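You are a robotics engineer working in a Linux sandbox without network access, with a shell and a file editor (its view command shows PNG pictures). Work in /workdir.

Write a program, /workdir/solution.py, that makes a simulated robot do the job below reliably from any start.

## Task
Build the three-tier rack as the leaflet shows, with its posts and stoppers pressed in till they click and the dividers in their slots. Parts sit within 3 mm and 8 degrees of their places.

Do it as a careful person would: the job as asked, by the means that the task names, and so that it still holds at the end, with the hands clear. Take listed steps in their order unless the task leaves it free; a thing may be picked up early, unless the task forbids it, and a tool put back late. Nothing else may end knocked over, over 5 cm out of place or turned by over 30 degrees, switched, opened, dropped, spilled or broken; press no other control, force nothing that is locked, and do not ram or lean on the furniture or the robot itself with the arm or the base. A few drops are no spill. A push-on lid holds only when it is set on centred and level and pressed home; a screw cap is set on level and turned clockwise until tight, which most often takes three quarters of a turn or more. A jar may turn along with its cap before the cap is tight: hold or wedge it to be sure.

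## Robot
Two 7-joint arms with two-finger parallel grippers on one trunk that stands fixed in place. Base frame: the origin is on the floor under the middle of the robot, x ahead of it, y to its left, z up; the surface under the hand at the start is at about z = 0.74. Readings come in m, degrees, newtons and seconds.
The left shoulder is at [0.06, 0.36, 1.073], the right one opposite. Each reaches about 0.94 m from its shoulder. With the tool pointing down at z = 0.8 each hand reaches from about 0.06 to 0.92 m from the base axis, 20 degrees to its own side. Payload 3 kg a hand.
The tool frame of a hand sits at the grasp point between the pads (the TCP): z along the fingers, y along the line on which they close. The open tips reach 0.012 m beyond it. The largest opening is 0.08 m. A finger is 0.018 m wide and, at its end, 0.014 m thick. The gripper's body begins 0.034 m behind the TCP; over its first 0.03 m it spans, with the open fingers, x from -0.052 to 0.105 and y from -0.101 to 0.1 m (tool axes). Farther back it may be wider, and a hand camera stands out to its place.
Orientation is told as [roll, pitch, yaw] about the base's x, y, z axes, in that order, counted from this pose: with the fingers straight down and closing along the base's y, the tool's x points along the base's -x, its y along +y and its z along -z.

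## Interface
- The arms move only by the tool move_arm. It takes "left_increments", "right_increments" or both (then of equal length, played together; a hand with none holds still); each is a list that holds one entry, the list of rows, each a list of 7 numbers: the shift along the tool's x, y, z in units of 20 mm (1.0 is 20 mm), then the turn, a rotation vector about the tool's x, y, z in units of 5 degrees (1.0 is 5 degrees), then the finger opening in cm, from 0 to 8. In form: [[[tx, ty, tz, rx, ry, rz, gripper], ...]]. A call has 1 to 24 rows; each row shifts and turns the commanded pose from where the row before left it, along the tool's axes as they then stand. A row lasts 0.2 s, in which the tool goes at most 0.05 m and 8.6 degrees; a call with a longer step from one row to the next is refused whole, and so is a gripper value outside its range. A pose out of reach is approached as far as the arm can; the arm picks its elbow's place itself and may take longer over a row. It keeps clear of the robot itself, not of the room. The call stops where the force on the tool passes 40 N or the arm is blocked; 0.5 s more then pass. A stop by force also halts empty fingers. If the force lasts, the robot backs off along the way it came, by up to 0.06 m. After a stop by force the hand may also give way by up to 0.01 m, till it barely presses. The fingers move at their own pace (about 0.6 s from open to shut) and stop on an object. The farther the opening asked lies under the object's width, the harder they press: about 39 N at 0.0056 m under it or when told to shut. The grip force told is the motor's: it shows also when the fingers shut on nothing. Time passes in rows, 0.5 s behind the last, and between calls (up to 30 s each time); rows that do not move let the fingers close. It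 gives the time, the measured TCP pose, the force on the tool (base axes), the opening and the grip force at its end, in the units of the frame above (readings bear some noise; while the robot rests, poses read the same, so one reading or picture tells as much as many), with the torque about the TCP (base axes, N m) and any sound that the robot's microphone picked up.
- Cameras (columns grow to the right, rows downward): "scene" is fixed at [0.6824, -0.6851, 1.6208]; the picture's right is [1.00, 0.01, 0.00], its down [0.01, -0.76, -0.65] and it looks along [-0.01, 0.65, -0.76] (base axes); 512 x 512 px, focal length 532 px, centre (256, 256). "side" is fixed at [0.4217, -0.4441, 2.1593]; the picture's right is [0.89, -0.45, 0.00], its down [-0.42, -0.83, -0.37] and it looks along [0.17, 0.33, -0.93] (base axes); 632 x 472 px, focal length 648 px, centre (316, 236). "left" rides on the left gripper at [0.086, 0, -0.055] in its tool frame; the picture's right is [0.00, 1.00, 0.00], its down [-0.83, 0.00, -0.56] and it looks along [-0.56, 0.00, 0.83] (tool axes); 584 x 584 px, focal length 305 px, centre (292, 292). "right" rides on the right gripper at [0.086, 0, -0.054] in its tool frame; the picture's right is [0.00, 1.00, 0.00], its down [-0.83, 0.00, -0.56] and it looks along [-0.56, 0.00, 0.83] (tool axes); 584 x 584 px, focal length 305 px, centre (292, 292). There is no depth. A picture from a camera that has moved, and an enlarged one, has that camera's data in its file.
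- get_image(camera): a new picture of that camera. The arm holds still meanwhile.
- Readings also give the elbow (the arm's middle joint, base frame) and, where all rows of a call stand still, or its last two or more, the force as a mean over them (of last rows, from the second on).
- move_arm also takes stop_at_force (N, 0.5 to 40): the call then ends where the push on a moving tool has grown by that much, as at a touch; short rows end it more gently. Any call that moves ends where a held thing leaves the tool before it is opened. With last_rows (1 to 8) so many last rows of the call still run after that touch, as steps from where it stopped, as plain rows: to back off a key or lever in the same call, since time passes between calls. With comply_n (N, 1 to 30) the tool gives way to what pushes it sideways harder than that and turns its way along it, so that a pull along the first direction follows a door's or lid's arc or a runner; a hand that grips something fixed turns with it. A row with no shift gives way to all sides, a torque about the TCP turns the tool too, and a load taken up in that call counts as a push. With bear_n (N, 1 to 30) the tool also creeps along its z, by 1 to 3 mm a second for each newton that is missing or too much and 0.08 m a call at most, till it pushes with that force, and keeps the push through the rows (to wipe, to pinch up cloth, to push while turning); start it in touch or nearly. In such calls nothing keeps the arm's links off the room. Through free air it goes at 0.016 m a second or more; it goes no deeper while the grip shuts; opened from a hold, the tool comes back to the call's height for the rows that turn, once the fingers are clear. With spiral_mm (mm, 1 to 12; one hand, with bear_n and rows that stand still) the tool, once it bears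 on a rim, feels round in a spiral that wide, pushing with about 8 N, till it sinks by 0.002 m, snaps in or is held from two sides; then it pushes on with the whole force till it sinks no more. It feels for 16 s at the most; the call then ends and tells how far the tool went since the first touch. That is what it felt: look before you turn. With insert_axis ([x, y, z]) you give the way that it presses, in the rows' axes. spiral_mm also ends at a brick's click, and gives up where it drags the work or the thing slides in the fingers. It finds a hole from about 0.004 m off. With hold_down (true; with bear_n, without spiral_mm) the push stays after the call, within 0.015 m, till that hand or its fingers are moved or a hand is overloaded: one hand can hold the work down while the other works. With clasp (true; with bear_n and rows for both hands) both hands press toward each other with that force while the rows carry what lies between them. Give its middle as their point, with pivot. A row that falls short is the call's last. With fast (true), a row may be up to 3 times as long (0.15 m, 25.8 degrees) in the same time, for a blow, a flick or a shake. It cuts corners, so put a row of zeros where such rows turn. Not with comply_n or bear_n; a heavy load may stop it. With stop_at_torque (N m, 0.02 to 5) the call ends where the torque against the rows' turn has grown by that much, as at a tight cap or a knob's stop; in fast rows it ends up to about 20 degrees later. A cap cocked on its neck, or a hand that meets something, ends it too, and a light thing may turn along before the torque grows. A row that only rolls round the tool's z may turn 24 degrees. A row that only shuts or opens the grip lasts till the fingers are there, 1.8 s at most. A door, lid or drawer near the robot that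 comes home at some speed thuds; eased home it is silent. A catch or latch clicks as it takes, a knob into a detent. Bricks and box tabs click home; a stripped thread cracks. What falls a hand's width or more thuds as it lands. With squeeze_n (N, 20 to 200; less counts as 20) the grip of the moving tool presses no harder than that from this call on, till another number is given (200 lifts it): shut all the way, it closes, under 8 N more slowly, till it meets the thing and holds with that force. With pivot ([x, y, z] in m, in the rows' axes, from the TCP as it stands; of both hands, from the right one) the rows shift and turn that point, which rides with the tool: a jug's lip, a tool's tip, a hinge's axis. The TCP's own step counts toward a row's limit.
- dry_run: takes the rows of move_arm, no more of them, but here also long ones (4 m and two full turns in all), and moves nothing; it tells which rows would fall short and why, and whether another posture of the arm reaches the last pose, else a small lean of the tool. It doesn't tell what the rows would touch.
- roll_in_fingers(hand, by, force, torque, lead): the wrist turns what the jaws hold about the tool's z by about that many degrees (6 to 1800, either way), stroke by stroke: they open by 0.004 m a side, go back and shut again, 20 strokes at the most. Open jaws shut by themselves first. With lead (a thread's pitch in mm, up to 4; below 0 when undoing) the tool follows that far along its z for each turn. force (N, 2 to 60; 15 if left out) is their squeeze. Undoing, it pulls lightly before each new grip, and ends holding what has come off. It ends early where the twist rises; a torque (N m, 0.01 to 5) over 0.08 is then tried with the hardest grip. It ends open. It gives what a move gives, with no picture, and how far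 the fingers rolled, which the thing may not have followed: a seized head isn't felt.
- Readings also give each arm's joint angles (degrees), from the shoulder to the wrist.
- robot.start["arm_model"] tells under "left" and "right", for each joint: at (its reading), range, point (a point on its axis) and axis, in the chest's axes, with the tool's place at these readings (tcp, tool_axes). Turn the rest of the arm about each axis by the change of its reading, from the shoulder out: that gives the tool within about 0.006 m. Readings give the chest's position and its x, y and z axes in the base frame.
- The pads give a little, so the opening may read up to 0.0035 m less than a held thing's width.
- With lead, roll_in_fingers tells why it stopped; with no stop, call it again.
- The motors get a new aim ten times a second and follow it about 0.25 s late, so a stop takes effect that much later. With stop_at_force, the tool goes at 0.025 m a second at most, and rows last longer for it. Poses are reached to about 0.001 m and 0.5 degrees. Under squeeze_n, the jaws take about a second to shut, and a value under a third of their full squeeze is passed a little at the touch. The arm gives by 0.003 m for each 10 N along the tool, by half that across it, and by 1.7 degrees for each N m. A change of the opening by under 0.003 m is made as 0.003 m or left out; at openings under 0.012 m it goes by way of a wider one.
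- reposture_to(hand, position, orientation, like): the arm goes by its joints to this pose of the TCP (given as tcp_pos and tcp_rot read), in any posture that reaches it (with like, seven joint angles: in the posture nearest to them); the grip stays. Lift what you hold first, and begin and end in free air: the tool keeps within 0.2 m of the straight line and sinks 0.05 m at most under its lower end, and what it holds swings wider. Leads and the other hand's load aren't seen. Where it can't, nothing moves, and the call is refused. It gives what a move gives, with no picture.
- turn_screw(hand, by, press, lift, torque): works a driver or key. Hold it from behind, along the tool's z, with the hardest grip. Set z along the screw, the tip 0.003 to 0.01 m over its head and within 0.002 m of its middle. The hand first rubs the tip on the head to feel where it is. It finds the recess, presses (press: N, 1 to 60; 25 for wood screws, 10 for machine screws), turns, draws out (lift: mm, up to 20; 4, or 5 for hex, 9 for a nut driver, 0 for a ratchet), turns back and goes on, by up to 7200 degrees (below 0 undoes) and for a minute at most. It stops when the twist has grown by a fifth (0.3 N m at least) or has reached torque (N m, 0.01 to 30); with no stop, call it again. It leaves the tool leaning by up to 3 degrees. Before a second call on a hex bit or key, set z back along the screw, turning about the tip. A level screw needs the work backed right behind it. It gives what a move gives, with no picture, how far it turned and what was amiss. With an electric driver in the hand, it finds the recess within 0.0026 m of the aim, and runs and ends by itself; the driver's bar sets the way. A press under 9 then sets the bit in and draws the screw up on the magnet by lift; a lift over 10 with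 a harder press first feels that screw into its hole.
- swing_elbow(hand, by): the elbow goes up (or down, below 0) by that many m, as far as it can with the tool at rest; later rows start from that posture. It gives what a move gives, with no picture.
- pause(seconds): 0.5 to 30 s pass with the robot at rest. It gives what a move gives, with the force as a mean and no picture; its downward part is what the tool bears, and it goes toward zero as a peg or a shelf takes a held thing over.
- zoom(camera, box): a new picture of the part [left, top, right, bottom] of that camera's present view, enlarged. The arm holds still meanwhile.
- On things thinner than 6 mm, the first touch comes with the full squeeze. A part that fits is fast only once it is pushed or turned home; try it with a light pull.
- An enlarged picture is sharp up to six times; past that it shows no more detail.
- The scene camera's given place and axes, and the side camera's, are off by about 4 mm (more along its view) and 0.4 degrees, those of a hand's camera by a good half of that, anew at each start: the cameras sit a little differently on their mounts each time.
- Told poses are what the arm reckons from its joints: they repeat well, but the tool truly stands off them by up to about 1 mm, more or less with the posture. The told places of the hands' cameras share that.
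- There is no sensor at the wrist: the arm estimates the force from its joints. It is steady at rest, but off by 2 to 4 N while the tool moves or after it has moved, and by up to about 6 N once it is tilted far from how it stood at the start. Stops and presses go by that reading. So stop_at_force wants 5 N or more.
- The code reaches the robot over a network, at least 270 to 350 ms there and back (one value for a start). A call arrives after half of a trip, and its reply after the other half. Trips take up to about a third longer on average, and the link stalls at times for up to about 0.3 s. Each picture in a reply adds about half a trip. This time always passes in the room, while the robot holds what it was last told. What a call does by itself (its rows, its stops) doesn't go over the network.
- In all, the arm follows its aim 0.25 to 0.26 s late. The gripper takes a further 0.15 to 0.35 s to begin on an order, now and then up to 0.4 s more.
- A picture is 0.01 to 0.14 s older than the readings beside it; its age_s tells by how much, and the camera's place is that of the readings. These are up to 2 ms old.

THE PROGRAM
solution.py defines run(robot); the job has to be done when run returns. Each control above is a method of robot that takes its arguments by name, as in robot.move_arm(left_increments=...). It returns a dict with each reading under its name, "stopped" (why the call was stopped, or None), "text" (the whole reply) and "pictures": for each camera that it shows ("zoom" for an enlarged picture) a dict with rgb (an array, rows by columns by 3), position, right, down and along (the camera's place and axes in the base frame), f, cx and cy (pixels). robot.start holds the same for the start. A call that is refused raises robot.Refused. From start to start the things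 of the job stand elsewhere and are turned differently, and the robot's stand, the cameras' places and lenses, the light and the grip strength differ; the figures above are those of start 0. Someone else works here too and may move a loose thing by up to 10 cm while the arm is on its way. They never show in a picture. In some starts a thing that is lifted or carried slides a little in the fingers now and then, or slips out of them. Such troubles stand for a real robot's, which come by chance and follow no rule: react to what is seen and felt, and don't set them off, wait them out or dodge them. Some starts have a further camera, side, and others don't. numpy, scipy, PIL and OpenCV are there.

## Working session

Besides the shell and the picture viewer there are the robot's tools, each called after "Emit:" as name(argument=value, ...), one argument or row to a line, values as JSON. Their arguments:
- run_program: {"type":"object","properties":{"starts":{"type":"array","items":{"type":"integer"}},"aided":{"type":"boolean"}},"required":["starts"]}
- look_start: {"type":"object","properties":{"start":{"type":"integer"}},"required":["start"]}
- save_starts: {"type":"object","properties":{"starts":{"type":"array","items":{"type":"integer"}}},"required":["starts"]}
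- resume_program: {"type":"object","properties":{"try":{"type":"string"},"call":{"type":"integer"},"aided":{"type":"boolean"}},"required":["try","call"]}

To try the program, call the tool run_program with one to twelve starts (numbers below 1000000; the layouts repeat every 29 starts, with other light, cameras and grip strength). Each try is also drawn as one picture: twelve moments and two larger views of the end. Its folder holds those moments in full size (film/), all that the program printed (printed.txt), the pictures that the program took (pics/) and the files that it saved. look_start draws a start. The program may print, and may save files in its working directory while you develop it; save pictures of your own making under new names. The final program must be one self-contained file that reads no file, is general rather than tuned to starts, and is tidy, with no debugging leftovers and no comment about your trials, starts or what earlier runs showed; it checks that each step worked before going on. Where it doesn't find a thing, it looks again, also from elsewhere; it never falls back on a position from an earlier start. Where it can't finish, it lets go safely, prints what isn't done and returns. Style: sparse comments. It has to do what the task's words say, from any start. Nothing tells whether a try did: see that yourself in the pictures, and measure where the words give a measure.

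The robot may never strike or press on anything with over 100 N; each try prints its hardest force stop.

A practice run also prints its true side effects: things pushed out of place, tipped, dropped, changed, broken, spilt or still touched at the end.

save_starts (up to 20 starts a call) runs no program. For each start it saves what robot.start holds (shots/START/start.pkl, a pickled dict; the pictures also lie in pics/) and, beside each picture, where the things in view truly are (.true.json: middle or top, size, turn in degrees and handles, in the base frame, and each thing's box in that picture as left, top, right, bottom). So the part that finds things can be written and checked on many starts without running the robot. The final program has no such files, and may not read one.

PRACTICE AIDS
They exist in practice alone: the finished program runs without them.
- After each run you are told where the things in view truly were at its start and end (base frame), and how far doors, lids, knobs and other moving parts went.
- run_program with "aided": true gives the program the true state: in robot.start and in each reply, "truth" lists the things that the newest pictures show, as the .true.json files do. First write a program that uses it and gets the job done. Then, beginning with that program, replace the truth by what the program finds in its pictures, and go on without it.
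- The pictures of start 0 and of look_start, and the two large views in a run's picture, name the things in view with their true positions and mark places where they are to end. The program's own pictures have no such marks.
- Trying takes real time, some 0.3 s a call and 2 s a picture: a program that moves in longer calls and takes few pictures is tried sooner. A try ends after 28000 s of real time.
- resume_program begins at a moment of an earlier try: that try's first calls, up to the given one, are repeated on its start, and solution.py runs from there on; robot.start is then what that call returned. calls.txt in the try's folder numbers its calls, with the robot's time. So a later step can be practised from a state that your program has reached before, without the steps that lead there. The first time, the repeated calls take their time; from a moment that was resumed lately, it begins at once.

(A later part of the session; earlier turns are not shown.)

```bash
cd /workdir && sed -n 1,330p src/60_job.py
```

```text
PEGS = [flat(x, y, TRAY_HEIGHT - PEG) for x, y in SOCKETS]
SEATS = {'divider': [flat(x, 0, 0.004, 90) for x in SLOTS], 'post': PEGS, 'stopper': PEGS, 'tray': [flat(0, 0, TIER)]}
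STEPS = [('divider', 'lavender'), ('post', 'lavender'), ('tray', 'lavender'), ('post', 'pink'), ('tray', 'pink'),
         ('divider', 'teal'), ('stopper', 'teal')]
DEPTH = {'divider': 0.036, 'post': PEG, 'stopper': PEG, 'tray': 0.012}
WIDTH = {'divider': (0.002, 0.007), 'post': (0.014, 0.021), 'stopper': (0.014, 0.046), 'tray': (0.0012, 0.008)}
VIEWS = [(0, -15), (90, 0), (170, 25)]
PECKS = MM * np.array([(0, 0), (0, 1), (0, -1), (0, 0), (1, 0), (-1, 0), (0, 0), (0, 2), (0, -2)])


class GiveUp(Exception):
    """The job cannot be finished."""


class Worker:
    """Moves the arms about the bench, and takes, sets down and fits single parts."""

    def __init__(self, robot):
        self.arms = self.left, self.right = Arm(robot, 'left'), Arm(robot, 'right')
        self.left.other, self.right.other = self.right, self.left
        self.bench = Bench()

    def room(self, without=None):
        gone = [part for thing in (without, self.left.held, self.right.held) if thing for part in self.bench.stack(thing)]
        return Room(self.bench, [thing for thing in self.bench.things if thing not in gone])

    def way(self, arm, goal, room):
        """The stances up and across to above the goal, and those down to it."""
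        level = arm.held is not None and arm.held.kind == 'tray'
        legs = room.route(arm, arm.stance, goal, hand_cloud(arm.opening, arm.held, arm.hold), level)
        parts = [legs[:-1], legs[-1:]] if len(legs) > 1 and legs[-1][0, 2] > goal[2] + 0.04 else [legs]
        return [sweep(part, 0.03 if arm.held else 0.045) for part in parts]

    def fly(self, arm, way):
        arm.go(way[0])
        arm.raise_elbow(0.1 if arm.miss(arm.parked) < 0.02 and not arm.held else 0.008)
        for path in way[1:]:
            arm.go(np.vstack([arm.stance, path[1:]]))

    def park(self, arm):
        if arm.miss(arm.parked) > 0.02:
            self.fly(arm, self.way(arm, arm.parked, self.room()))

    def travel(self, arm, goal):
        way = self.way(arm, goal, self.room())
        if arm.gap(np.vstack(way)) < 0.02:
            self.park(arm.other)
        self.fly(arm, way)
        if arm.miss(goal) > 0.01:
            raise Trouble(f'the {arm.side} arm falls short')

    def look(self, arm, point, turn, pitch, distance=0.27):
        room, cloud = self.room(), hand_cloud(0.08)
        stance = arm.aimed(point, -arm.sign * turn, pitch, distance, 22)
        stance[2] = max(stance[2], 0.94)
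        for _ in range(100):
            if arm.posture(stance)[0][0] > 0.685:
                stance[:2] -= 0.005 * unit(stance[:2] - arm.shoulder[:2])
            elif (room.sunk(room.wide, apply(frames(stance)[0], cloud)) > -LIFT
                  or room.sunk(room.broad, arm.forearm(stance)[0]) > -0.08):
                stance[2] += 0.01
        arm.opening = 0.08
        self.travel(arm, stance)
        return arm.shot()

    def look_round(self, x, y):
        arm = min((arm for arm in self.arms if not arm.held), key=lambda arm: abs(y - arm.shoulder[1]))
        height = max(self.room().top[cell_of(np.array([x, y]))], BOARD)
        return [self.look(arm, (x, y, height), *view) for view in VIEWS]

    def survey(self):
        bench = self.bench = Bench()
        shots = []
        for x, y in ((0.56, 0.23), (0.66, 0.34), (0.5, 0.14)):
            for arm in self.arms:
                self.travel(arm, np.array([x, arm.sign * y - 0.03, 1.1, 0, 0, 0]))
                shots.append(arm.shot())
            bench.find_trays(shots, 0.15)
            if not bench.missing('tray'):
                break
        else:
            raise Trouble('a tray is not to be seen')
        trays = sorted(bench.things, key=lambda tray: -tray.middle[1])
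        for arm, tray in ((self.left, trays[0]), (self.right, trays[2])):
            shots += [self.look(arm, tray.middle - (0.04, 0, 0), *view) for view in VIEWS]
        shots.append(self.look(self.right, trays[1].middle, 170, 25, 0.33))
        drifts = {shot: spread(0.5, 0.04) for shot in shots}
        fit(shots, bench.scene, [resting(thing) for thing in bench.things], (8, 4, 2), drifts, spread(2.5, 0.25))
        bench.find_standing(shots)
        bench.find_kit()
        if bench.kit is None:
            raise Trouble('the posts and dividers are not to be seen')
        fit(shots, bench.scene, [resting(thing) for thing in bench.things], (4, 2), drifts, spread(2.5, 0.25))
        bench.find_leaflet(shots)
        bench.find_table(shots)
        bench.find_stoppers(shots)
        note_bench(bench)  #D
        self.search(bench.doubts)

    def search(self, spots):
        """Looks round these spots, and then over the whole table, till every part is found."""
        bench, shots, visited = self.bench, [], []
        spots = list(spots) + [apply(bench.kit.pose, (x, y, 0))[:2] for x in (0.06, 0.24) for y in (0.25, -0.25)]
        while spots and len(visited) < 9 and any(bench.missing(kind) for kind in COUNTS):
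            spot = spots.pop(0)
            if all(np.linalg.norm(np.subtract(spot, other)) > 0.06 for other in visited):
                note('search', np.array(spot), {kind: bench.missing(kind) for kind in COUNTS})  #D
                visited.append(spot)
                shots += self.look_round(*spot)
                dump(f'search{_LOG["pic"]:03d}_{len(visited)}', self, shots[-3:])  #D
                bench.doubts = []
                known = list(bench.things)  #D
                bench.find_trays(shots)
                bench.find_strays(shots)
                bench.find_stoppers(shots)
                note_picture('search', shots[-3:], [t for t in bench.things if t not in known], bench.scene)  #D
                for t in bench.things: note('   found', t, t.middle, 'lean', round(lean(t.pose))) if t not in known else None  #D
                spots = bench.doubts[:len(visited) % 2] + spots

    def lose(self, thing):
        for part in self.bench.stack(thing):
            self.bench.things.remove(part)
        self.search([thing.middle[:2]])

    def confirm(self, arm, thing):
        shot = arm.shot()
        there = self.bench.confirm([shot], thing)
        note_picture(f'at_{thing.kind}', [shot], [thing], self.bench.scene)  #D
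        if not there:
            if self.bench.load(thing):
                self.bench.find_rack(self.look_round(*thing.middle[:2]), thing)
            else:
                self.lose(thing)
            raise Trouble(f'the {thing} is not where it was')

    def choose(self, things, ways, goals, before=None, after=None):
        """The best plan for taking one of these things to one of these goals, if there is any."""
        before, best = before or self.room(), None
        for thing in things:
            later = after or (self.room(thing) if thing.kind == 'tray' else before)
            for arm in self.arms:
                extra = 0.0
                if thing.kind == 'post' and thing.upright:
                    # The right arm reaches only the nearest posts, so these are kept for it.
                    extra = 20 * max(arm.sign * (other.middle - thing.middle)[1] for other in things) + (arm is self.right)
                best = planned(arm, thing, ways, goals, before, later, None, best.cost if best else np.inf, extra) or best
        return best

    def pick(self, plan):
        arm, thing = plan.arm, plan.thing
        note(f'pick {thing} at', thing.middle, arm.side, f'cost {plan.cost:.2f}', st(plan.pick))  #D
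        above = 0.06 if thing.kind == 'tray' else 0.045
        for _ in range(3):
            arm.opening = 0.05 if thing.upright and thing.kind not in RADIUS else 0.08
            self.travel(arm, self.hover(arm, plan.pick, above))
            self.confirm(arm, thing)
            plan = planned(arm, thing, plan.ways, plan.goals, self.room(), self.room(thing), plan.pick)
            if plan is None:
                raise Trouble(f'the {thing} does not lie as it seemed')
            if arm.miss(self.hover(arm, plan.pick, above)) < 0.015:
                break
        note('   grip', st(plan.pick), f'{plan.opening:.3f} cost {plan.cost:.2f}')  #D
        thing.failed.append(plan.pick)
        arm.opening = plan.opening
        self.travel(arm, raised(arm.stance, -0.003))
        self.travel(arm, raised(plan.pick, above - 0.003))
        arm.settle(raised(plan.pick, above - 0.012))
        if arm.line(plan.pick, 0.005, stop_at_force=10) and arm.miss(plan.pick) > 4 * MM:
            raise Trouble(f'the fingers met something on the way to the {thing}')
        edgewise = thing.kind == 'divider' and not thing.upright
        if edgewise:
            arm.lower(0.003, 6, 0.001)
            arm.ease()
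        arm.grip(0.0)
        narrowest, widest = (0.033, 0.043) if edgewise else WIDTH[thing.kind]
        if not narrowest < arm.width < widest:
            raise Trouble(f'the fingers missed the {thing}')
        thing.failed.clear()
        arm.origin = thing.pose
        aside = apply(inverse(arm.tool), plan.pick[:3]) * (1, 0, 1)
        if thing.kind in RADIUS and arm.width < 0.024:
            thing.pose = squared(thing, plan.pick[3])
        self.bench.move(thing, arm.tool @ pose(aside) @ inverse(frames(plan.pick)[0]) @ thing.pose)
        arm.take(thing, plan.opening)
        arm.go(paced([arm.stance, raised(arm.stance, 0.03)], 0.008))
        return arm

    def hover(self, arm, pick, height):
        """The stance above a grip at which the fingers can stand open."""
        room = self.room()
        tips = apply(frames(pick)[0], finger_cloud(arm.opening))
        return raised(pick, max(height, room.sunk(room.snug, tips) + 0.005))

    def watch(self, arm, point):
        """Brings the free hand to where its camera sees the other hand's work from the side."""
        helper, room = arm.other, self.room()
        helper.opening = 0.08
        stances = [helper.aimed(point, yaw, slope - 56, distance) for yaw in range(0, 360, 15)
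                   for slope in (20, 30, 40) for distance in (0.26, 0.32, 0.4)]
        stances = np.vstack([helper.stance, helper.unwound(np.array(stances))])
        cameras = frames(stances) @ helper.mount
        sight = point - cameras[:, :3, 3]
        distance = np.linalg.norm(sight, axis=1)
        costs = (0.5 * helper.strain(stances) + 4 * distance + 4 * (1 - np.abs(unit(sight) @ arm.tool[:3, 1]))
                 + np.minimum(np.abs(stances - helper.stance) @ LIKENESS / 6, 0.5)
                 + 5 * arm.hides(point + 0.012 * np.vstack([np.eye(3), -np.eye(3)]), cameras[:, :3, 3]))
        costs[(unit(sight) * cameras[:, :3, 2]).sum(1) < 0.95] = np.inf
        for k in np.argsort(costs)[:np.isfinite(costs).sum()]:
            if (helper.gap(stances[k]) > 0.03 and room.in_sight(cameras[k, :3, 3], point)
                    and room.sunk(room.wide, apply(frames(stances[k])[0], hand_cloud(0.08))) < -LIFT
                    and room.sunk(room.broad, helper.forearm(stances[k])[0]) < -0.08):
                way = self.way(helper, stances[k], room)
                if helper.gap(np.vstack(way)) > 0.01:
                    note(f'   watch {k} cost {costs[k]:.2f}', st(stances[k]))  #D
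                    if k:
                        self.fly(helper, way)
                    return True
        note('   no watch')  #D
        return False

    def inspect(self, arm, tier, point, watched):
        """Measures how the held part lies in the fingers, and where the tier stands."""
        thing, bench = arm.held, self.bench
        shots = [arm.shot()]
        if watched:
            shots.append(arm.other.shot(point, 0.16 if thing.kind in RADIUS else 0.3))
        groups = [Loose([thing], arm.tool, spread((4, 0.6, 4), (1.5, 8, 2))),
                  Loose(bench.stack(tier), tier.pose, spread((4, 4, 0), (0, 0, 2)))]
        former = tier.pose
        before = thing.pose  #D
        dump(f'insp{_LOG["pic"] + 1:03d}', self, shots)  #D
        drifts = {shot: spread(1.5, 0.2) for shot in shots}
        quality = fit(shots, bench.scene, groups, (10, 6, 3, 2, 2), drifts, faint=True)
        note('   inspect', [(str(t), q[0], round(q[1], 2)) for t, q in quality.items()][:2], 'held', twist(inverse(arm.tool) @ thing.pose @ inverse(before) @ arm.tool), 'tier', twist(inverse(former) @ tier.pose), 'drift', *[twist(sh.drift) for sh in shots])  #D
        note_picture(f'insp_{thing.kind}', shots, list(quality), bench.scene, True)  #D
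        if quality[tier][1] < 0.35:
            bench.move(tier, former)
            bench.find_rack(self.look_round(*tier.middle[:2]), tier)
            raise Trouble(f'the {tier} is not where it was')
        if quality[thing][1] < 0.25:
            raise Trouble(f'the {thing} does not lie in the fingers as expected')
        arm.take(thing, arm.clearance)

    def aim(self, arm, goals):
        cost, stance, goal = setting(arm, arm.hold, arm.clearance, goals, self.room(), arm.stance[3], slack=SLACK)
        if goal is None:
            raise Trouble(f'the {arm.held} cannot be set down as it is held')
        note('   aim', st(stance), round(cost, 1))  #D
        return stance, goal

    def lay(self, arm, goals):
        """Sets the held part down on the table."""
        thing = arm.held
        stance, goal = self.aim(arm, goals)
        self.travel(arm, raised(stance, 0.025))
        arm.settle(raised(stance, 0.018))
        arm.line(raised(stance, -0.003), 0.003, stop_at_force=7)
        arm.ease()
        arm.release(arm.clearance)
        self.bench.move(thing, goal)
        arm.go(paced([arm.stance, raised(arm.stance, 0.035)], 0.01))
        self.travel(arm, raised(stance, 0.05))
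        arm.opening = 0.08
        self.travel(arm, raised(stance, 0.06))
        self.confirm(arm, thing)

    def pass_over(self, giver, goals):
        """The other hand takes a divider by its faces from the hand that holds it by its edges."""
        taker, thing = giver.other, giver.held
        meeting = handover(giver, goals, self.room())
        if meeting is None:
            raise Trouble('the divider cannot be passed to the other hand')
        mine, its, hold = meeting
        self.park(taker)
        self.travel(giver, mine)
        taker.opening = 0.05
        self.fly(taker, self.way(taker, backed(its, 0.16), self.room()))
        taker.settle(backed(its, 0.05))
        thing.pose = giver.tool @ inverse(frames(mine)[0]) @ frames(its)[0] @ hold
        shots = [taker.shot(), giver.shot()]
        group = Loose([thing], giver.tool, spread((4, 1, 3), (3, 6, 2)))
        before = thing.pose  #D
        share = fit(shots, self.bench.scene, [group], (8, 4, 2), {shot: spread(1, 0.2) for shot in shots})[thing][1]
        note('   pass', round(share, 2), twist(inverse(before) @ thing.pose))  #D
        note_picture('pass', shots, [thing], self.bench.scene)  #D
        giver.take(thing, 0.056)
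        its = stance_of(thing.pose @ inverse(hold), its[3])
        taker.opening = 0.02
        try:
            taker.settle(backed(its, 0.03))
            if share < 0.3 or taker.line(its, 0.005, stop_at_force=10) and taker.miss(its) > 4 * MM:
                raise Trouble('the other hand does not get to the divider')
            giver.held = None
            taker.grip(0.0)
            if WIDTH['divider'][0] < taker.width < WIDTH['divider'][1]:
                taker.take(thing, 0.02)
                taker.origin = giver.origin
                giver.release(0.056)
            else:
                taker.release(0.02)
                giver.held = thing
                raise Trouble('the other hand missed the divider')
        finally:
            free = giver if taker.held or taker.dropped else taker
            free.line(backed(free.stance, 0.16))
            self.park(free)
        return taker

    def place(self, arm, goals, tier):
        """Fits the held part to its seat on a tier of the rack."""
        thing = arm.held
        first, goal = self.aim(arm, goals)
        seat, depth = inverse(tier.pose) @ goal, DEPTH[thing.kind]

        def stance(height, offset=(0, 0)):
            return stance_of(tier.pose @ seat @ pose((*offset, height)) @ inverse(arm.hold), first[3])

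        def height():
            return thing.pose[2, 3] - (tier.pose @ seat)[2, 3]

        self.travel(arm, stance(depth + LIFT))
        point = goal[:3, 3] + UP * (depth + LIFT)
        watched = self.watch(arm, point)
        for offset in PECKS:
            for _ in range(0 if offset.any() else 3):
                if arm.miss(stance(depth + LIFT)) > 5 * MM:
                    arm.settle(stance(depth + LIFT))
                self.inspect(arm, tier, point, watched)
```

```bash
cd /workdir && sed -n 330,640p src/60_job.py
```

```text
                self.inspect(arm, tier, point, watched)
                if arm.miss(stance(depth + LIFT)) < 5 * MM:
                    break
            arm.settle(stance(depth + 0.005, offset))
            arm.line(stance(-0.005, offset), 0.0025, stop_at_force=7)
            note(f'   down to {height() * 1000:.1f} mm, aside', mm(thing.pose[:2, 3] - (tier.pose @ seat)[:2, 3]))  #D
            if arm.clicked or height() < 3.5 * MM:
                break
            arm.go(paced([arm.stance, raised(arm.stance, depth + 0.007 - height())], 0.008))
        else:
            raise Trouble(f'the {thing} does not go into its place')
        if thing.kind in RADIUS:
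            for force in (16, 24, 32):
                if not arm.clicked:
                    arm.lower(0.004 + force * 0.6 * MM, force, 0.0012)
            note(f'   pressed to {height() * 1000:.1f} mm, clicked', arm.clicked)  #D
            if not arm.clicked:
                raise Trouble(f'the {thing} does not click')
        arm.ease()
        arm.release(arm.clearance)
        thing.pose, thing.tray = tier.pose @ seat, tier
        arm.go(paced([arm.stance, raised(arm.stance, 0.045)], 0.012))
        if thing.kind not in RADIUS:
            shots = [arm.other.shot(point, 0.3) if watched else arm.shot()]
            if not self.seated(shots, thing) and not self.seated(self.look_round(*thing.middle[:2]), thing):
                self.lose(thing)
                raise Trouble(f'the {thing} does not sit in its place')

    def seated(self, shots, thing):
        """Whether the pictures show a part on its seat."""
        tier, seat, middle = thing.tray, thing.pose, thing.middle
        groups = [Loose([thing], seat, spread(2, 1.5)), Loose([tier], tier.pose, spread(0, 0))]
        drifts = {shot: spread(3, 0.3) for shot in shots}
        seen, share = fit(shots, self.bench.scene, groups, (6, 3, 2), drifts, faint=True)[thing]
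        note('   seated', thing, seen, round(share, 2), twist(inverse(seat) @ thing.pose))  #D
        note_picture(f'done_{thing.kind}', shots, [thing, tier], self.bench.scene, True)  #D
        shift, turn = np.linalg.norm(thing.middle - middle), Rotation.from_matrix(thing.pose[:3, :3] @ seat[:3, :3].T)
        thing.pose = seat
        return seen > 10 and share > 0.4 and shift < 2.6 * MM and turn.magnitude() < 4 * DEG


class Job(Worker):
    """Decides what goes where and when."""

    site = None

    def effort(self, frame):
        """How hard the sockets of a base standing here are to reach, infinite unless all are over the board."""
        sockets = apply(frame, [seat[:3, 3] for seat in PEGS])[:, :2]
        if lean(frame) > 2 or frame[2, 3] > BOARD + 4 * MM or any(self.bench.ground(x, y) != BOARD for x, y in sockets):
            return np.inf
        reach = np.min([np.linalg.norm(sockets - arm.shoulder[:2], axis=1) for arm in self.arms], axis=0)
        return ((np.maximum(reach - 0.76, 0) / 0.08) ** 2).sum()

    def covered(self, frame):
        local = [apply(inverse(frame), stopper.middle) for stopper in self.bench.loose('stopper')]
        return [stopper for stopper, (x, y, _) in zip(self.bench.loose('stopper'), local)
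                if abs(x) < 0.135 and abs(y) < 0.105]

    def toil(self, stopper, room=None):
        """How hard a stopper is to take."""
        plan = self.choose([stopper], seizes, None, room)
        return plan.cost if plan else np.inf

    def places(self, room, xs, ys, yaws):
        """Those of these places on the board where the base has room, each with its effort."""
        for x, y, yaw in itertools.product(xs, ys, yaws):
            frame = self.bench.kit.pose @ flat(x, y, 0, yaw)
            outline = apply(frame, CLOUDS['tray']) * (1, 1, 0) + UP * BOARD
            if room.sunk(room.snug, outline) < MM and np.isfinite(self.effort(frame)):
                yield self.effort(frame) + (room.sunk(room.wide, outline) > 0.02), frame

    def choose_site(self):
        """Where the rack is within reach and clear of the stoppers that cannot be taken yet."""
        bench = self.bench
        base, stoppers = bench.tray(TRAYS[0]), bench.loose('stopper')
        room = Room(bench, [thing for thing in bench.things if thing not in bench.stack(base) + stoppers])
        stuck = {stopper: 2 if np.isfinite(self.toil(stopper, self.room(base))) else 8
                 for stopper in stoppers if np.isinf(self.toil(stopper))}
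        sites = [(effort + 1.5 + 0.7 * len(self.covered(frame)), frame)
                 for effort, frame in self.places(room, (0.1125, 0.125, 0.14, 0.16), np.arange(-8, 9, 2) / 100, [90])]
        best = np.inf, base.pose
        for cost, frame in sorted(sites + [(self.effort(base.pose), base.pose)], key=lambda site: site[0]):
            if cost < best[0]:
                cost += 3 * abs(apply(inverse(bench.kit.pose), frame[:3, 3])[1])
                cost += sum(worth for stopper, worth in stuck.items()
                            if np.isinf(self.toil(stopper, self.finished(frame, [stopper]))))
                best = min(best, (cost, frame), key=lambda site: site[0])
        note('site', round(self.effort(base.pose), 2), list(stuck.values()), round(best[0], 2), best[1][:2, 3])  #D
        return best[1]

    def finished(self, site, parts):
        """The room as it will be when only these parts are left to fit."""
        top = site @ flat(0, 0, 2 * TIER)
        rack = [Thing('tray', '', top)] + [Thing('divider', '', top @ seat) for seat in SEATS['divider']]
        return Room(self.bench, rack + parts)

    def spots(self, thing, later):
        """Level places where a small part may lie from now on, the roomiest first."""
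        top, kit = np.maximum(self.room(thing).top, later.top), self.bench.kit.pose
        size = 0.02 if thing.kind == 'stopper' else 0.04
        even = (cv2.dilate(top, disc(size + 0.002)) - top < MM) & (top - cv2.erode(top, disc(0.7 * size)) < MM)
        even &= (top < HOLDER + MM) & (cv2.erode(self.bench.bare.astype(np.uint8), disc(0.014)) > 0)
        grid = np.array(list(itertools.product(np.arange(-0.06, 0.23, 0.005), np.arange(-0.35, 0.355, 0.005), [0])))
        holes = POST_HOLES + STOPPER_HOLES + [(x + along, y) for x, y in DIVIDER_HOLES for along in np.arange(-6, 7) / 100]
        solid = np.linalg.norm(grid[:, None, :2] - np.array(holes), axis=2).min(1) > 0.021
        spots = apply(kit, grid[solid])
        spots[:, 2] = top[cell_of(spots)]
        spots = spots[even[cell_of(spots)]]
        around = sum(cv2.blur(top, (size, size)) for size in (41, 161))[cell_of(spots)] - 1.5 * spots[:, 2]
        chosen = []
        for spot in spots[np.argsort(around + 0.1 * spots[:, 0])]:
            if all(np.linalg.norm(spot - other) > 0.06 for other in chosen):
                chosen.append(spot)
        return [spot + UP * (RADIUS.get(thing.kind, 0) + MM) for spot in chosen[:14]]

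    def relay(self, things, sockets, later, below=np.inf):
        """Lays one of these round parts where it goes better to one of the sockets, if that can be done."""
        kind, goals = things[0].kind, []
        if self.choose(things, seizes, None) is None:
            return False
        for spot, bearing in itertools.product(self.spots(things[0], later), range(-20, 340, 90)):
            ghost = [lying(kind, spot, bearing)]
            onward = self.choose(ghost, grips, sockets, later, later)
            cost = min(onward.cost, 7) if onward else 8 if self.choose(ghost, seizes, None, later) else np.inf
            goals += [(lying(kind, spot, bearing + turn).pose, 2 * cost + abs(turn) / 60)
                      for turn in (-30, 0, 30) if cost < below]
        plan = self.choose(things, seizes, goals) if goals else None
        note('relay', kind, len(goals), sorted(round(float(c) / 2, 1) for _, c in goals[1::3])[:8], plan and round(plan.cost, 1))  #D
        if plan:
            self.lay(self.pick(plan), goals)
        return plan is not None

    def clear_stoppers(self):
        """Moves away the stoppers that the rack would make hard to take. Gives those that have to go but cannot."""
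        stoppers, stuck = self.bench.loose('stopper'), []
        sockets = [goal for seat in PEGS for goal in alike('stopper', self.site @ flat(0, 0, 2 * TIER) @ seat)]
        for stopper in stoppers:
            later = self.toil(stopper, self.finished(self.site, stoppers))
            needed = np.isinf(later) or self.off_site() and stopper in self.covered(self.site)
            if needed or later > 2.5 and self.toil(stopper) < later - 1:
                others = [other for other in stoppers if other is not stopper]
                if not self.relay([stopper], sockets, self.finished(self.site, others)) and needed:
                    stuck.append(stopper)
        return stuck

    def off_site(self):
        shift = inverse(self.site) @ self.bench.tray(TRAYS[0]).pose
        return np.linalg.norm(shift[:3, 3]) > 0.008 or abs(wrap(heading(shift[:3, 0]), 180)) > 4

    def move_base(self, goals):
        plan = self.choose([self.bench.tray(TRAYS[0])], grips, goals) if goals else None
        if plan:
            self.lay(self.pick(plan), goals)
        return plan is not None

    def make_way(self, stopper):
        """Sets the base aside if it is what keeps the hands from a stopper."""
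        bench = self.bench
        base, goals = bench.tray(TRAYS[0]), []
        if np.isfinite(self.toil(stopper)) or np.isinf(self.toil(stopper, self.room(base))):
            return False
        places = self.places(self.room(base), np.arange(0.1, 0.21, 0.0125), np.arange(-12, 13, 2) / 100, (0, 45, 90, 135))
        places = [(2 + effort / 10, frame) for effort, frame in places] + [(0, self.site)] * (not self.covered(self.site))
        others = [thing for thing in bench.things if thing not in bench.stack(base)]
        for cost, frame in places:
            cost += self.toil(stopper, Room(bench, others + [Thing('tray', '', frame)]))
            goals += alike('tray', frame, cost) if np.isfinite(cost) else []
        note('make way', len(places), len(goals))  #D
        return self.move_base(goals)

    def set_base(self):
        self.site = self.choose_site()
        for _ in range(5):
            stuck = self.clear_stoppers()
            if not any(np.isfinite(self.toil(stopper)) or self.make_way(stopper) for stopper in stuck):
                break
        if self.off_site() and not self.covered(self.site):
            self.move_base(alike('tray', self.site))

    def open_seats(self, kind, tier):
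        """The poses of the seats that are still empty, the farthest first."""
        seats = [tier.pose @ seat for seat in SEATS[kind]]
        return sorted((seat for seat in seats if all(np.linalg.norm(part.pose[:3, 3] - seat[:3, 3]) > 0.01
                                                     for part in self.bench.load(tier))), key=lambda seat: -seat[0, 3])

    def fetch(self, kind, tier, goals):
        """Takes up a part in such a way that it can go to one of the goals."""
        things = self.bench.loose(kind)
        if kind == 'tray':
            things = [thing for thing in things if TRAYS.index(thing.colour) == TRAYS.index(tier.colour) + 1]
        if not things:
            self.search([])
            raise Trouble(f'a {kind} is not to be found')
        fallen = [thing for thing in things if not thing.upright and kind != 'stopper']
        plan = self.choose(fallen, seizes, None) if kind == 'divider' else None
        if plan:
            return self.pick(plan)
        # The dividers next to the rack go first, as it will soon stand in their way.
        nearest = [min(things, key=lambda thing: np.linalg.norm(thing.middle - tier.middle))] * (kind == 'divider')
        for group in (fallen, nearest, things):
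            group = [thing for thing in group if thing.upright or kind != 'divider']
            for _ in range(4 * bool(group)):
                plan = self.choose(group, grips, goals)
                loose = [thing for thing in group if kind in RADIUS and not (plan and thing.upright)]
                if plan and (plan.cost < 4.5 or plan.thing.upright) or not loose:
                    break
                later = self.room(loose[0] if len(loose) == 1 else None)
                if not self.relay(loose, goals, later, plan.cost - 1 if plan else np.inf):
                    break
            else:
                plan = self.choose(group, grips, goals)
            if plan:
                return self.pick(plan)
        raise Trouble(f'no {kind} can be brought to its place')

    def fill(self, kind, colour):
        """Fits one more part of a kind to the tier of this colour."""
        bench = self.bench
        base, tier = bench.tray(TRAYS[0]), bench.tray(colour)
        if tier is None or base is None:
            self.search([])
            raise Trouble(f'the {colour} tray is not to be found')
        arm = next((arm for arm in self.arms if arm.held), None)
        if arm and arm.held is not base and arm.held.kind == kind:
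            note('   still holding')  #D
        else:
            if arm:
                self.put_back(arm)
            if not bench.load(base):
                self.set_base()
            self.site, arm = base.pose, None
            if kind != 'stopper':
                self.clear_stoppers()
        seats = self.open_seats(kind, tier)
        note('STEP', kind, colour, seats[0][:3, 3])  #D
        goals = [goal for k, seat in enumerate(seats) for goal in alike(kind, seat, 0 if kind == 'stopper' else 3 * k)]
        arm = arm or self.fetch(kind, tier, goals)
        if kind == 'divider' and arm.width > 0.02:
            arm = self.pass_over(arm, goals)
        self.place(arm, goals, tier)

    def put_back(self, arm):
        """Sets the held part down where it came from, in its holder, or else on a free spot."""
        thing = arm.held
        goals = [(arm.origin, 0.0)]
        goals += [goal for hole in self.bench.free_holes(thing.kind) for goal in alike(thing.kind, hole, 2)]
        lowest = thing.middle[2] - apply(thing.pose, CLOUDS[thing.kind])[:, 2].min() - RADIUS.get(thing.kind, 0)
        goals += [(pose(spot + UP * lowest - thing.middle) @ thing.pose, 20) for spot in self.spots(thing, self.room())]
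        self.lay(arm, goals)

    def recover(self, afresh):
        """Lifts the hands clear and finds what was dropped. Puts back what is held if the step is to begin afresh."""
        for arm in self.arms:
            if not arm.held and arm.opening < 0.01:
                arm.release(min(max(arm.clearance, arm.width + 0.012), 0.08))
            room = self.room()
            depth = room.sunk(room.wide, apply(arm.tool, hand_cloud(arm.opening, arm.held, arm.hold))) + LIFT
            if depth > 0:
                arm.follow(paced([arm.stance, raised(arm.stance, min(depth, 0.04))], 0.01))
        for arm in self.arms:
            thing, arm.dropped = arm.dropped, None
            if thing:
                self.lose(thing)
            if arm.held and afresh:
                self.put_back(arm)

    def persist(self, step, *arguments):
        for attempt in range(9):
            try:
                if attempt:
                    self.recover(attempt % 3 == 0)
                return step(*arguments)
            except Trouble as trouble:
                reason = trouble
                print(f'Trying again, as {trouble}.')
                note('TROUBLE', trouble)  #D
        raise GiveUp(reason)

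    def unfinished(self):
        return [(kind, colour) for kind, colour in STEPS
                if self.bench.tray(colour) is None or self.open_seats(kind, self.bench.tray(colour))]

    def build(self):
        if not self.bench.things:  #D
            self.persist(self.survey)  #D
        while self.unfinished():
            dump(f'job{self.left.time:04.0f}', self)  #D
            self.persist(self.fill, *self.unfinished()[0])

    def withdraw(self):
        for _ in range(3):
            try:
                self.recover(True)
                for arm in self.arms:
                    self.park(arm)
                return
            except Trouble as trouble:
                print(f'While clearing up, {trouble}.')


def run(robot):
    job = resumed(robot) or Job(robot)  #D
    try:
        job.build()
        print('The rack is built.')
    except GiveUp as reason:
        print(f'The rack is not finished, as {reason}.')
        note('GIVEUP', reason)  #D
    job.withdraw()
```

```bash
cd /workdir && cat src/30_bench.py
```

```text
CELL = 0.002
CORNER = np.array([0.34, -0.76])
CELLS = (400, 740)
FLOOR = CORNER + CELL * np.moveaxis(np.indices(CELLS), 0, -1)
FIXTURES = [block((-34, 285), (-390, 390), (-9, 0)), block((-21, 21), (-105, 105), (0, 15.5)),
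            block((-21, 76), (178, 375), (0, 15.5)), block((-32, 106), (-366, -170), (0, 15.5))]
POST_HOLES = [(x, y) for x in (0.0, 0.055) for y in (0.199, 0.251, 0.303, 0.355)]
DIVIDER_HOLES = [(0.037, y) for y in (-0.190, -0.242, -0.294, -0.346)]
STOPPER_HOLES = [(0.0, y) for y in (-0.084, -0.028, 0.028, 0.084)]
COUNTS = {'tray': 3, 'post': 8, 'divider': 4, 'stopper': 4}
RADIUS = {'post': 0.009, 'stopper': 0.011}
LEAFLET = Solid([(up * 0.5 + back, across, up * 0.866) for up in (0, 0.297) for across in (-0.21, 0.21)
                 for back in (0, 0.004)])


def cell_of(points):
    index = np.rint((points[..., :2] - CORNER) / CELL).astype(int)
    return np.clip(index[..., 0], 0, CELLS[0] - 1), np.clip(index[..., 1], 0, CELLS[1] - 1)


def disc(radius):
    size = 2 * int(round(radius / CELL)) + 1
    return cv2.getStructuringElement(cv2.MORPH_ELLIPSE, (size, size))


def chart(shots, colour, heights, hidden=()):
    """A map from above of where the colour shows at all of these heights."""
    total, count = np.zeros(CELLS), np.full(CELLS, 1e-3)
    for shot in shots:
        blind = shot.cover(shot.hands + [(thing.pose, thing.solids) for thing in hidden], 3)
        value, weight = 1.0, 1.0
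        for height in heights:
            pixels, depth = shot.project(np.dstack([FLOOR, np.full(CELLS, height)]))
            pixels = np.clip(pixels, -10, 3000)
            value = np.minimum(value, sample(shot.likeness(colour), pixels))
            weight = weight * (shot.within(pixels) & (depth > 0.04) & (sample(blind, pixels) == 0))
        above = max(shot.pose[2, 3] - heights[0], 0.01)
        weight = weight * above / (above ** 2 + ((FLOOR - shot.pose[:2, 3]) ** 2).sum(-1))
        total += weight * value
        count += weight
    return (total / count).astype(np.float32)


def peaks(image, length, width, margin, turns, count, least):
    """The places (x, y, yaw) where a rectangle of this size stands out on a chart."""
    reach = int((np.hypot(length, width) / 2 + 2 * margin) / CELL) + 1
    x, y = (np.indices((2 * reach + 1,) * 2) - reach) * CELL
    best, angle, shapes = np.full(CELLS, -1.0), np.zeros(CELLS, int), []
    for k in range(turns):
        cos, sin = np.cos(np.pi * k / turns), np.sin(np.pi * k / turns)
        gap = np.maximum(np.abs(x * cos + y * sin) - length / 2, np.abs(y * cos - x * sin) - width / 2)
        inside, ring = gap <= 1e-6, (gap > 0.4 * margin) & (gap <= 1.4 * margin)
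        score = cv2.filter2D(image, -1, (inside / inside.sum() - ring / ring.sum()).astype(np.float32))
        angle[score > best], best = k, np.maximum(best, score)
        shapes.append(gap <= min(width / 2 + 0.006, 0.012) + 0.004)
    best = np.pad(best, reach, constant_values=-1)
    found = []
    while len(found) < count and best.max() > least:
        i, j = np.array(np.unravel_index(best.argmax(), best.shape)) - reach
        found.append((*FLOOR[i, j], 180 * angle[i, j] / turns))
        best[i:i + 2 * reach + 1, j:j + 2 * reach + 1][shapes[angle[i, j]]] = -1
    return found


def level_trays(shots, colour, height):
    image = cv2.morphologyEx(chart(shots, colour, (height + 0.005, height + 0.036)), cv2.MORPH_CLOSE, disc(0.006))
    return [Thing('tray', colour, flat(x, y, height, yaw)) for x, y, yaw in peaks(image, 0.186, 0.126, 0.012, 45, 1, 0.25)]


def centred(kind, colour, middle, turn):
    thing = Thing(kind, colour, pose(turn=turn))
    thing.pose[:3, 3] = middle - thing.middle
    return thing


def lying(kind, middle, bearing, tipped=90):
    """A post or stopper on its side, with its lower peg pointing to the bearing."""
    return centred(kind, 'white', middle, spin(UP * bearing * DEG) @ spin([0, -tipped * DEG, 0]))


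def readings(kind, colour, clump):
    """The ways in which a part could lie to make up a clump of points."""
    middle = (clump.min(0) + clump.max(0) + 2 * clump.mean(0)) / 4
    long, _, thin = np.linalg.svd(clump - middle, full_matrices=False)[2]
    if kind == 'stopper':
        return [lying(kind, middle, bearing) for bearing in range(0, 360, 45)] + [lying(kind, middle, 0, 0)]
    if kind == 'post':
        return [lying(kind, middle, heading(-axis), np.arccos(axis[2]) / DEG) for axis in (long, -long, UP)]
    level, thin = square(long, UP), thin * np.sign(thin[2])
    if kind == 'tray':
        axes = [(level, np.cross(UP, level)), (long, np.cross(thin, long))]
    else:
        axes = [(level, np.cross(UP, level)), (level, UP), (long, thin), (long, square(UP, long))]
    turns = [np.column_stack([x, y, np.cross(x, y)]) for x, y in axes]
    return [centred(kind, colour, middle, turn if turn[2, 2] > -0.01 else turn * (-1, 1, -1)) for turn in turns]


def resting(thing, shift=8.0, rise=0.3, tilt=0.05):
    """How a thing that stands or lies somewhere may differ from its supposed pose."""
    if thing.kind not in RADIUS:
        return Loose([thing], pose(thing.middle), spread((shift, shift, rise), (tilt, tilt, shift)))
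    if thing.upright:
        return Loose([thing], pose(thing.pose[:3, 3]), spread((shift, shift, rise), (tilt, tilt, 0)))
    frame = flat(*thing.middle, heading(thing.pose[:3, 2]))
    return Loose([thing], frame, spread((shift, shift, rise), (0, 10 * tilt, 4 * shift)))


class Bench:
    """What is known of the things on the table."""

    def __init__(self):
        self.things = []
        self.kit = self.leaflet = None
        self.bare = np.zeros(CELLS, bool)
        self.doubts = []

    @property
    def scene(self):
        return self.things + [thing for thing in (self.kit, self.leaflet) if thing]

    def loose(self, kind):
        return [thing for thing in self.things if thing.kind == kind and thing.tray is None]

    def tray(self, colour):
        return next((thing for thing in self.things if thing.kind == 'tray' and thing.colour == colour), None)

    def load(self, tray):
        return [thing for thing in self.things if thing.tray is tray]

    def heights(self, things):
        top = np.full(CELLS, TABLE, np.float32)
        if self.leaflet:
            back, across = np.moveaxis((FLOOR - self.leaflet.pose[:2, 3]) @ self.leaflet.pose[:2, :2], -1, 0)
            top += np.clip(1.75 * back, 0, 0.265) * (np.abs(across) < 0.215)
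        things, parts = things + [self.kit] * bool(self.kit), np.zeros_like(top)
        pieces = [apply(thing.pose, solid.points) for thing in things for solid in thing.solids]
        for corners in sorted(pieces, key=lambda corners: corners[:, 2].max()):
            outline = cv2.convexHull(np.rint((corners[:, 1::-1] - CORNER[::-1]) / CELL * 8).astype(np.int32))
            cv2.fillConvexPoly(parts, outline, float(corners[:, 2].max()), shift=3)
        return np.maximum(top, parts)

    def ground(self, x, y):
        if self.kit is None:
            return BOARD
        local = apply(inverse(self.kit.pose), (x, y, BOARD))[:2]
        return max([TABLE] + [BOARD + solid.points[:, 2].max() for solid in FIXTURES
                              if (np.abs(local - solid.middle[:2]) < np.ptp(solid.points, axis=0)[:2] / 2).all()])

    def best_of(self, shots, guesses, instead=None, **freedom):
        """Fits each guess and gives the best with its score."""
        results, scene = [], [thing for thing in self.scene if thing is not instead]
        for thing in guesses:
            near = sorted((shot for shot in shots if len(shot.outline(thing, scene + [thing])[0]) > 8),
                          key=lambda shot: np.linalg.norm(shot.pose[:3, 3] - thing.middle))[:5]
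            seen, share = fit(near, scene + [thing], [resting(thing, **freedom)], (9, 5, 3, 2))[thing]
            results.append((thing, share * seen / (seen + 8)))
        return max(results, key=lambda result: result[1])

    def admit(self, shots, guesses, least, **freedom):
        thing, score = self.best_of(shots, guesses, **freedom)
        if score > least and not self.taken(*thing.middle[:2], thing.kind):
            self.things.append(thing)

    def confirm(self, shots, thing):
        """Corrects the pose of a loose thing. Tells whether it is still there."""
        guesses, freedom = [Thing(thing.kind, thing.colour, thing.pose)], {}
        if thing.kind in RADIUS and not thing.upright:
            bearings = heading(-thing.pose[:3, 2]) + np.arange(0, 360, 60 if thing.kind == 'stopper' else 180)
            guesses += [lying(thing.kind, thing.middle, bearing) for bearing in bearings]
            freedom = dict(rise=1, tilt=0.2)
        found, score = self.best_of(shots, guesses, thing, **freedom)
        note(f'   confirm {thing} {score:.2f} moved', mm(found.middle - thing.middle), 'lean', round(lean(found.pose)), 'turn', round(wrap(heading(found.pose[:3, 1]) - heading(thing.pose[:3, 1])), 1))  #D
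        if score > 0.45:
            self.move(thing, found.pose)
        return score > 0.45

    def stack(self, thing):
        """A thing with all that it carries."""
        return [thing] + [upper for part in self.load(thing) for upper in self.stack(part)]

    def move(self, thing, frame):
        motion = frame @ inverse(thing.pose)
        for part in self.stack(thing):
            moved = motion @ part.pose
            part.pose = pose(moved[:3, 3], Rotation.from_matrix(moved[:3, :3]).as_matrix())

    def missing(self, kind):
        return COUNTS[kind] - sum(thing.kind == kind for thing in self.things)

    def find_trays(self, shots, least=0.5):
        for colour in TRAYS:
            if self.tray(colour) is None:
                for guess in level_trays(shots, colour, BOARD):
                    self.admit(shots, [guess], least)

    def find_rack(self, shots, tier):
        """Follows the rack, by its top tier, to where it stands now."""
        base, former = self.tray(TRAYS[0]), tier.pose
        for guess in level_trays(shots, tier.colour, former[2, 3]):
            yaw = heading(former[:3, 0])
            frame = flat(*guess.pose[:3, 3], yaw + wrap(heading(guess.pose[:3, 0]) - yaw, 180))
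            self.move(base, frame @ inverse(former) @ base.pose)
            group = Loose(self.stack(base), frame, spread((8, 8, 0), (0, 0, 8)))
            if fit(shots, self.scene, [group], (9, 5, 3, 2))[tier][1] < 0.45:
                self.move(base, former @ inverse(tier.pose) @ base.pose)
        note('   rack moved', twist(inverse(former) @ tier.pose))  #D

    def free_holes(self, kind):
        """The poses in which a part of this kind could stand in its holder."""
        level = 0.0 if kind == 'divider' else HOLDER - PEG - BOARD
        holes = {'post': POST_HOLES, 'divider': DIVIDER_HOLES, 'stopper': STOPPER_HOLES}.get(kind, [])
        return [frame for frame in (self.kit.pose @ flat(x, y, level) for x, y in holes)
                if not self.taken(*frame[:2, 3], kind)]

    def find_standing(self, shots):
        if self.missing('divider'):
            image = chart(shots, 'yellow', (HOLDER + 0.005, BOARD + 0.037))
            for x, y, yaw in peaks(image, 0.115, 0.003, 0.008, 60, 6, 0.25):
                if self.missing('divider') and not self.taken(x, y, 'divider'):
                    self.admit(shots, [Thing('divider', 'yellow', flat(x, y, BOARD, yaw))], 0.4)
        if self.missing('post'):
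            image = chart(shots, 'white', (0.79, 0.805, 0.82, 0.835))
            for x, y, _ in peaks(image, 0.01, 0.01, 0.01, 1, 14, 0.25):
                if self.missing('post') and not self.taken(x, y, 'post'):
                    self.admit(shots, [Thing('post', 'white', flat(x, y, HOLDER - PEG))], 0.45)

    def taken(self, x, y, kind):
        return any(np.linalg.norm(thing.middle[:2] - (x, y)) < 0.014 for thing in self.loose(kind))

    def find_kit(self):
        """Places the board, the holders and the strip by the posts and dividers that stand in them."""
        seen = [np.array([thing.middle[:2] for thing in self.loose(kind)]) for kind in ('post', 'divider')]
        if not all(len(points) for points in seen):
            return
        holes, points = np.array(POST_HOLES + DIVIDER_HOLES), np.vstack(seen)
        best = None
        for a, b in itertools.product(POST_HOLES, DIVIDER_HOLES):
            yaw = heading(seen[0][0] - seen[1][0]) - heading(np.subtract(a, b))
            turn = spin(UP * yaw * DEG)[:2, :2]
            shift = seen[0][0] - turn @ a
            gaps = np.linalg.norm((holes @ turn.T + shift)[:, None] - points, axis=2).min(0)
            misfit = np.minimum(gaps, 0.02).sum()
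            if best is None or misfit < best[0]:
                best = misfit, flat(*shift, BOARD, yaw)
        self.kit = Thing('tray', 'wood', best[1])
        self.kit.solids = FIXTURES

    def find_leaflet(self, shots):
        image = cv2.morphologyEx(chart(shots, 'white', (TABLE,), self.things), cv2.MORPH_CLOSE, disc(0.03))
        image[np.abs(FLOOR[..., 1] - self.kit.pose[1, 3]) > 0.38] = 0
        image[FLOOR[..., 0] < self.kit.pose[0, 3] + 0.25] = 0
        for x, y, yaw in sorted(peaks(image, 0.42, 0.04, 0.015, 60, 3, 0.1)):
            leaflet = Thing('tray', 'white', flat(x, y, TABLE, wrap(yaw - 90, 180)) @ pose((-0.022, 0, 0)))
            leaflet.solids = [LEAFLET]
            if fit(shots, self.scene + [leaflet], [resting(leaflet, 10)], (25, 12, 6, 3))[leaflet][1] > 0.2:
                self.leaflet = leaflet
                return

    def find_table(self, shots):
        seen = (chart(shots, 'wood', (TABLE,), self.things) > 0.5).astype(np.uint8)
        self.bare = cv2.morphologyEx(seen, cv2.MORPH_CLOSE, disc(0.02)) > 0

    def find_stoppers(self, shots):
        if not self.missing('stopper'):
            return
        hidden = [thing for thing in self.scene if thing is not self.kit]
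        image = np.max([chart(shots, 'white', (z,), hidden) for z in (0.752, 0.761, 0.773)], axis=0)
        local = (FLOOR - self.kit.pose[:2, 3]) @ self.kit.pose[:2, :2]
        near = (np.abs(local[..., 0] - 0.16) < 0.27) & (np.abs(local[..., 1]) < 0.45)
        spots = [(x, y) for x, y, _ in peaks(image, 0.016, 0.016, 0.012, 1, 30, 0.2) if near[cell_of(np.array([x, y]))]]
        for x, y in spots[:self.missing('stopper') + 3] * 2:
            if self.missing('stopper') and not self.taken(x, y, 'stopper'):
                levels = {self.ground(x + a, y + b) for a, b in itertools.product((-0.008, 0.008), repeat=2)}
                guesses = [lying('stopper', (x, y, level + RADIUS['stopper']), bearing)
                           for level in levels for bearing in range(0, 360, 60)]
                guesses += [Thing('stopper', 'white', hole) for hole in self.free_holes('stopper')
                            if np.linalg.norm(hole[:2, 3] - (x, y)) < 0.02]
                self.admit(shots, guesses, 0.5, rise=3, tilt=1)
        self.doubts += [spot for spot in spots if not self.taken(*spot, 'stopper')][:3]

    def clumps(self, shots, colour):
        """Clumps of points close above the known surfaces that show this colour from all sides, the largest first."""
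        top, floor = self.heights(self.things), FLOOR[::2, ::2]
        ceiling = cv2.dilate(top, np.ones((81, 81), np.uint8))[::2, ::2, None] + 0.05
        levels = np.arange(TABLE + CELL, ceiling.max(), 2 * CELL)
        local = (floor - self.kit.pose[:2, 3]) @ self.kit.pose[:2, :2]
        near = (np.abs(local[..., 0] - 0.13) < 0.27) & (np.abs(local[..., 1]) < 0.62)
        grid = near[..., None] & (levels > top[::2, ::2, None]) & (levels < ceiling)
        cells = np.argwhere(grid)
        points = np.column_stack([floor[cells[:, 0], cells[:, 1]], levels[cells[:, 2]]])
        votes = np.zeros((len(points), 5))
        for shot in shots:
            pixels, depth = shot.project(points)
            seen = np.flatnonzero(shot.within(pixels) & (depth > 0.05))
            column, row = pixels[seen].astype(int).T
            sight = points[seen] - shot.pose[:3, 3]
            counts = np.linalg.norm(sight, axis=1) < shot.free_range(self.scene, colour)[row // 3, column // 3]
            alike = cv2.dilate(shot.likeness(colour), np.ones((3, 3), np.uint8))[row, column] > 0.4
            votes[seen] += counts[:, None] * np.column_stack([~alike, alike, alike[:, None] * unit(sight)])
            keep = votes[:, 0] <= len(shots) / 4
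            cells, points, votes = cells[keep], points[keep], votes[keep]
        keep = (votes[:, 1] > 3.5 * votes[:, 0]) & (np.linalg.norm(votes[:, 2:], axis=1) < 0.98 * votes[:, 1])
        grid[:] = False
        grid[tuple(cells[keep].T)] = True
        labels = ndimage.label(ndimage.binary_dilation(grid))[0][tuple(cells[keep].T)]
        sizes = np.bincount(labels, minlength=1)
        return [points[keep][labels == k] for k in np.argsort(-sizes) if sizes[k] > 12]

    def find_strays(self, shots):
        """Looks for the missing parts in any place and attitude."""
        wanted = [('tray', colour) for colour in TRAYS if self.tray(colour) is None]
        wanted += [(kind, colour) for kind, colour in (('divider', 'yellow'), ('post', 'white'), ('stopper', 'white'))
                   if self.missing(kind)]
        for kind, colour in wanted:
            results = []
            for clump in self.clumps(shots, colour)[:1 if kind == 'tray' else 5]:
                thing, _ = self.best_of(shots, readings(kind, colour, clump), rise=6, tilt=5)
                results.append(self.best_of(shots, [thing], rise=6, tilt=5))
                note('   stray', kind, len(clump), clump.mean(0), mm(np.ptp(clump, axis=0)), f'{results[-1][1]:.2f}', thing.middle, 'lean', round(lean(thing.pose)))  #D
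            for thing, score in sorted(results, key=lambda result: -result[1]):
                if score < 0.5:
                    self.doubts.append(thing.middle[:2])
                elif self.missing(kind) and not self.taken(*thing.middle[:2], kind):
                    self.things.append(thing)
```

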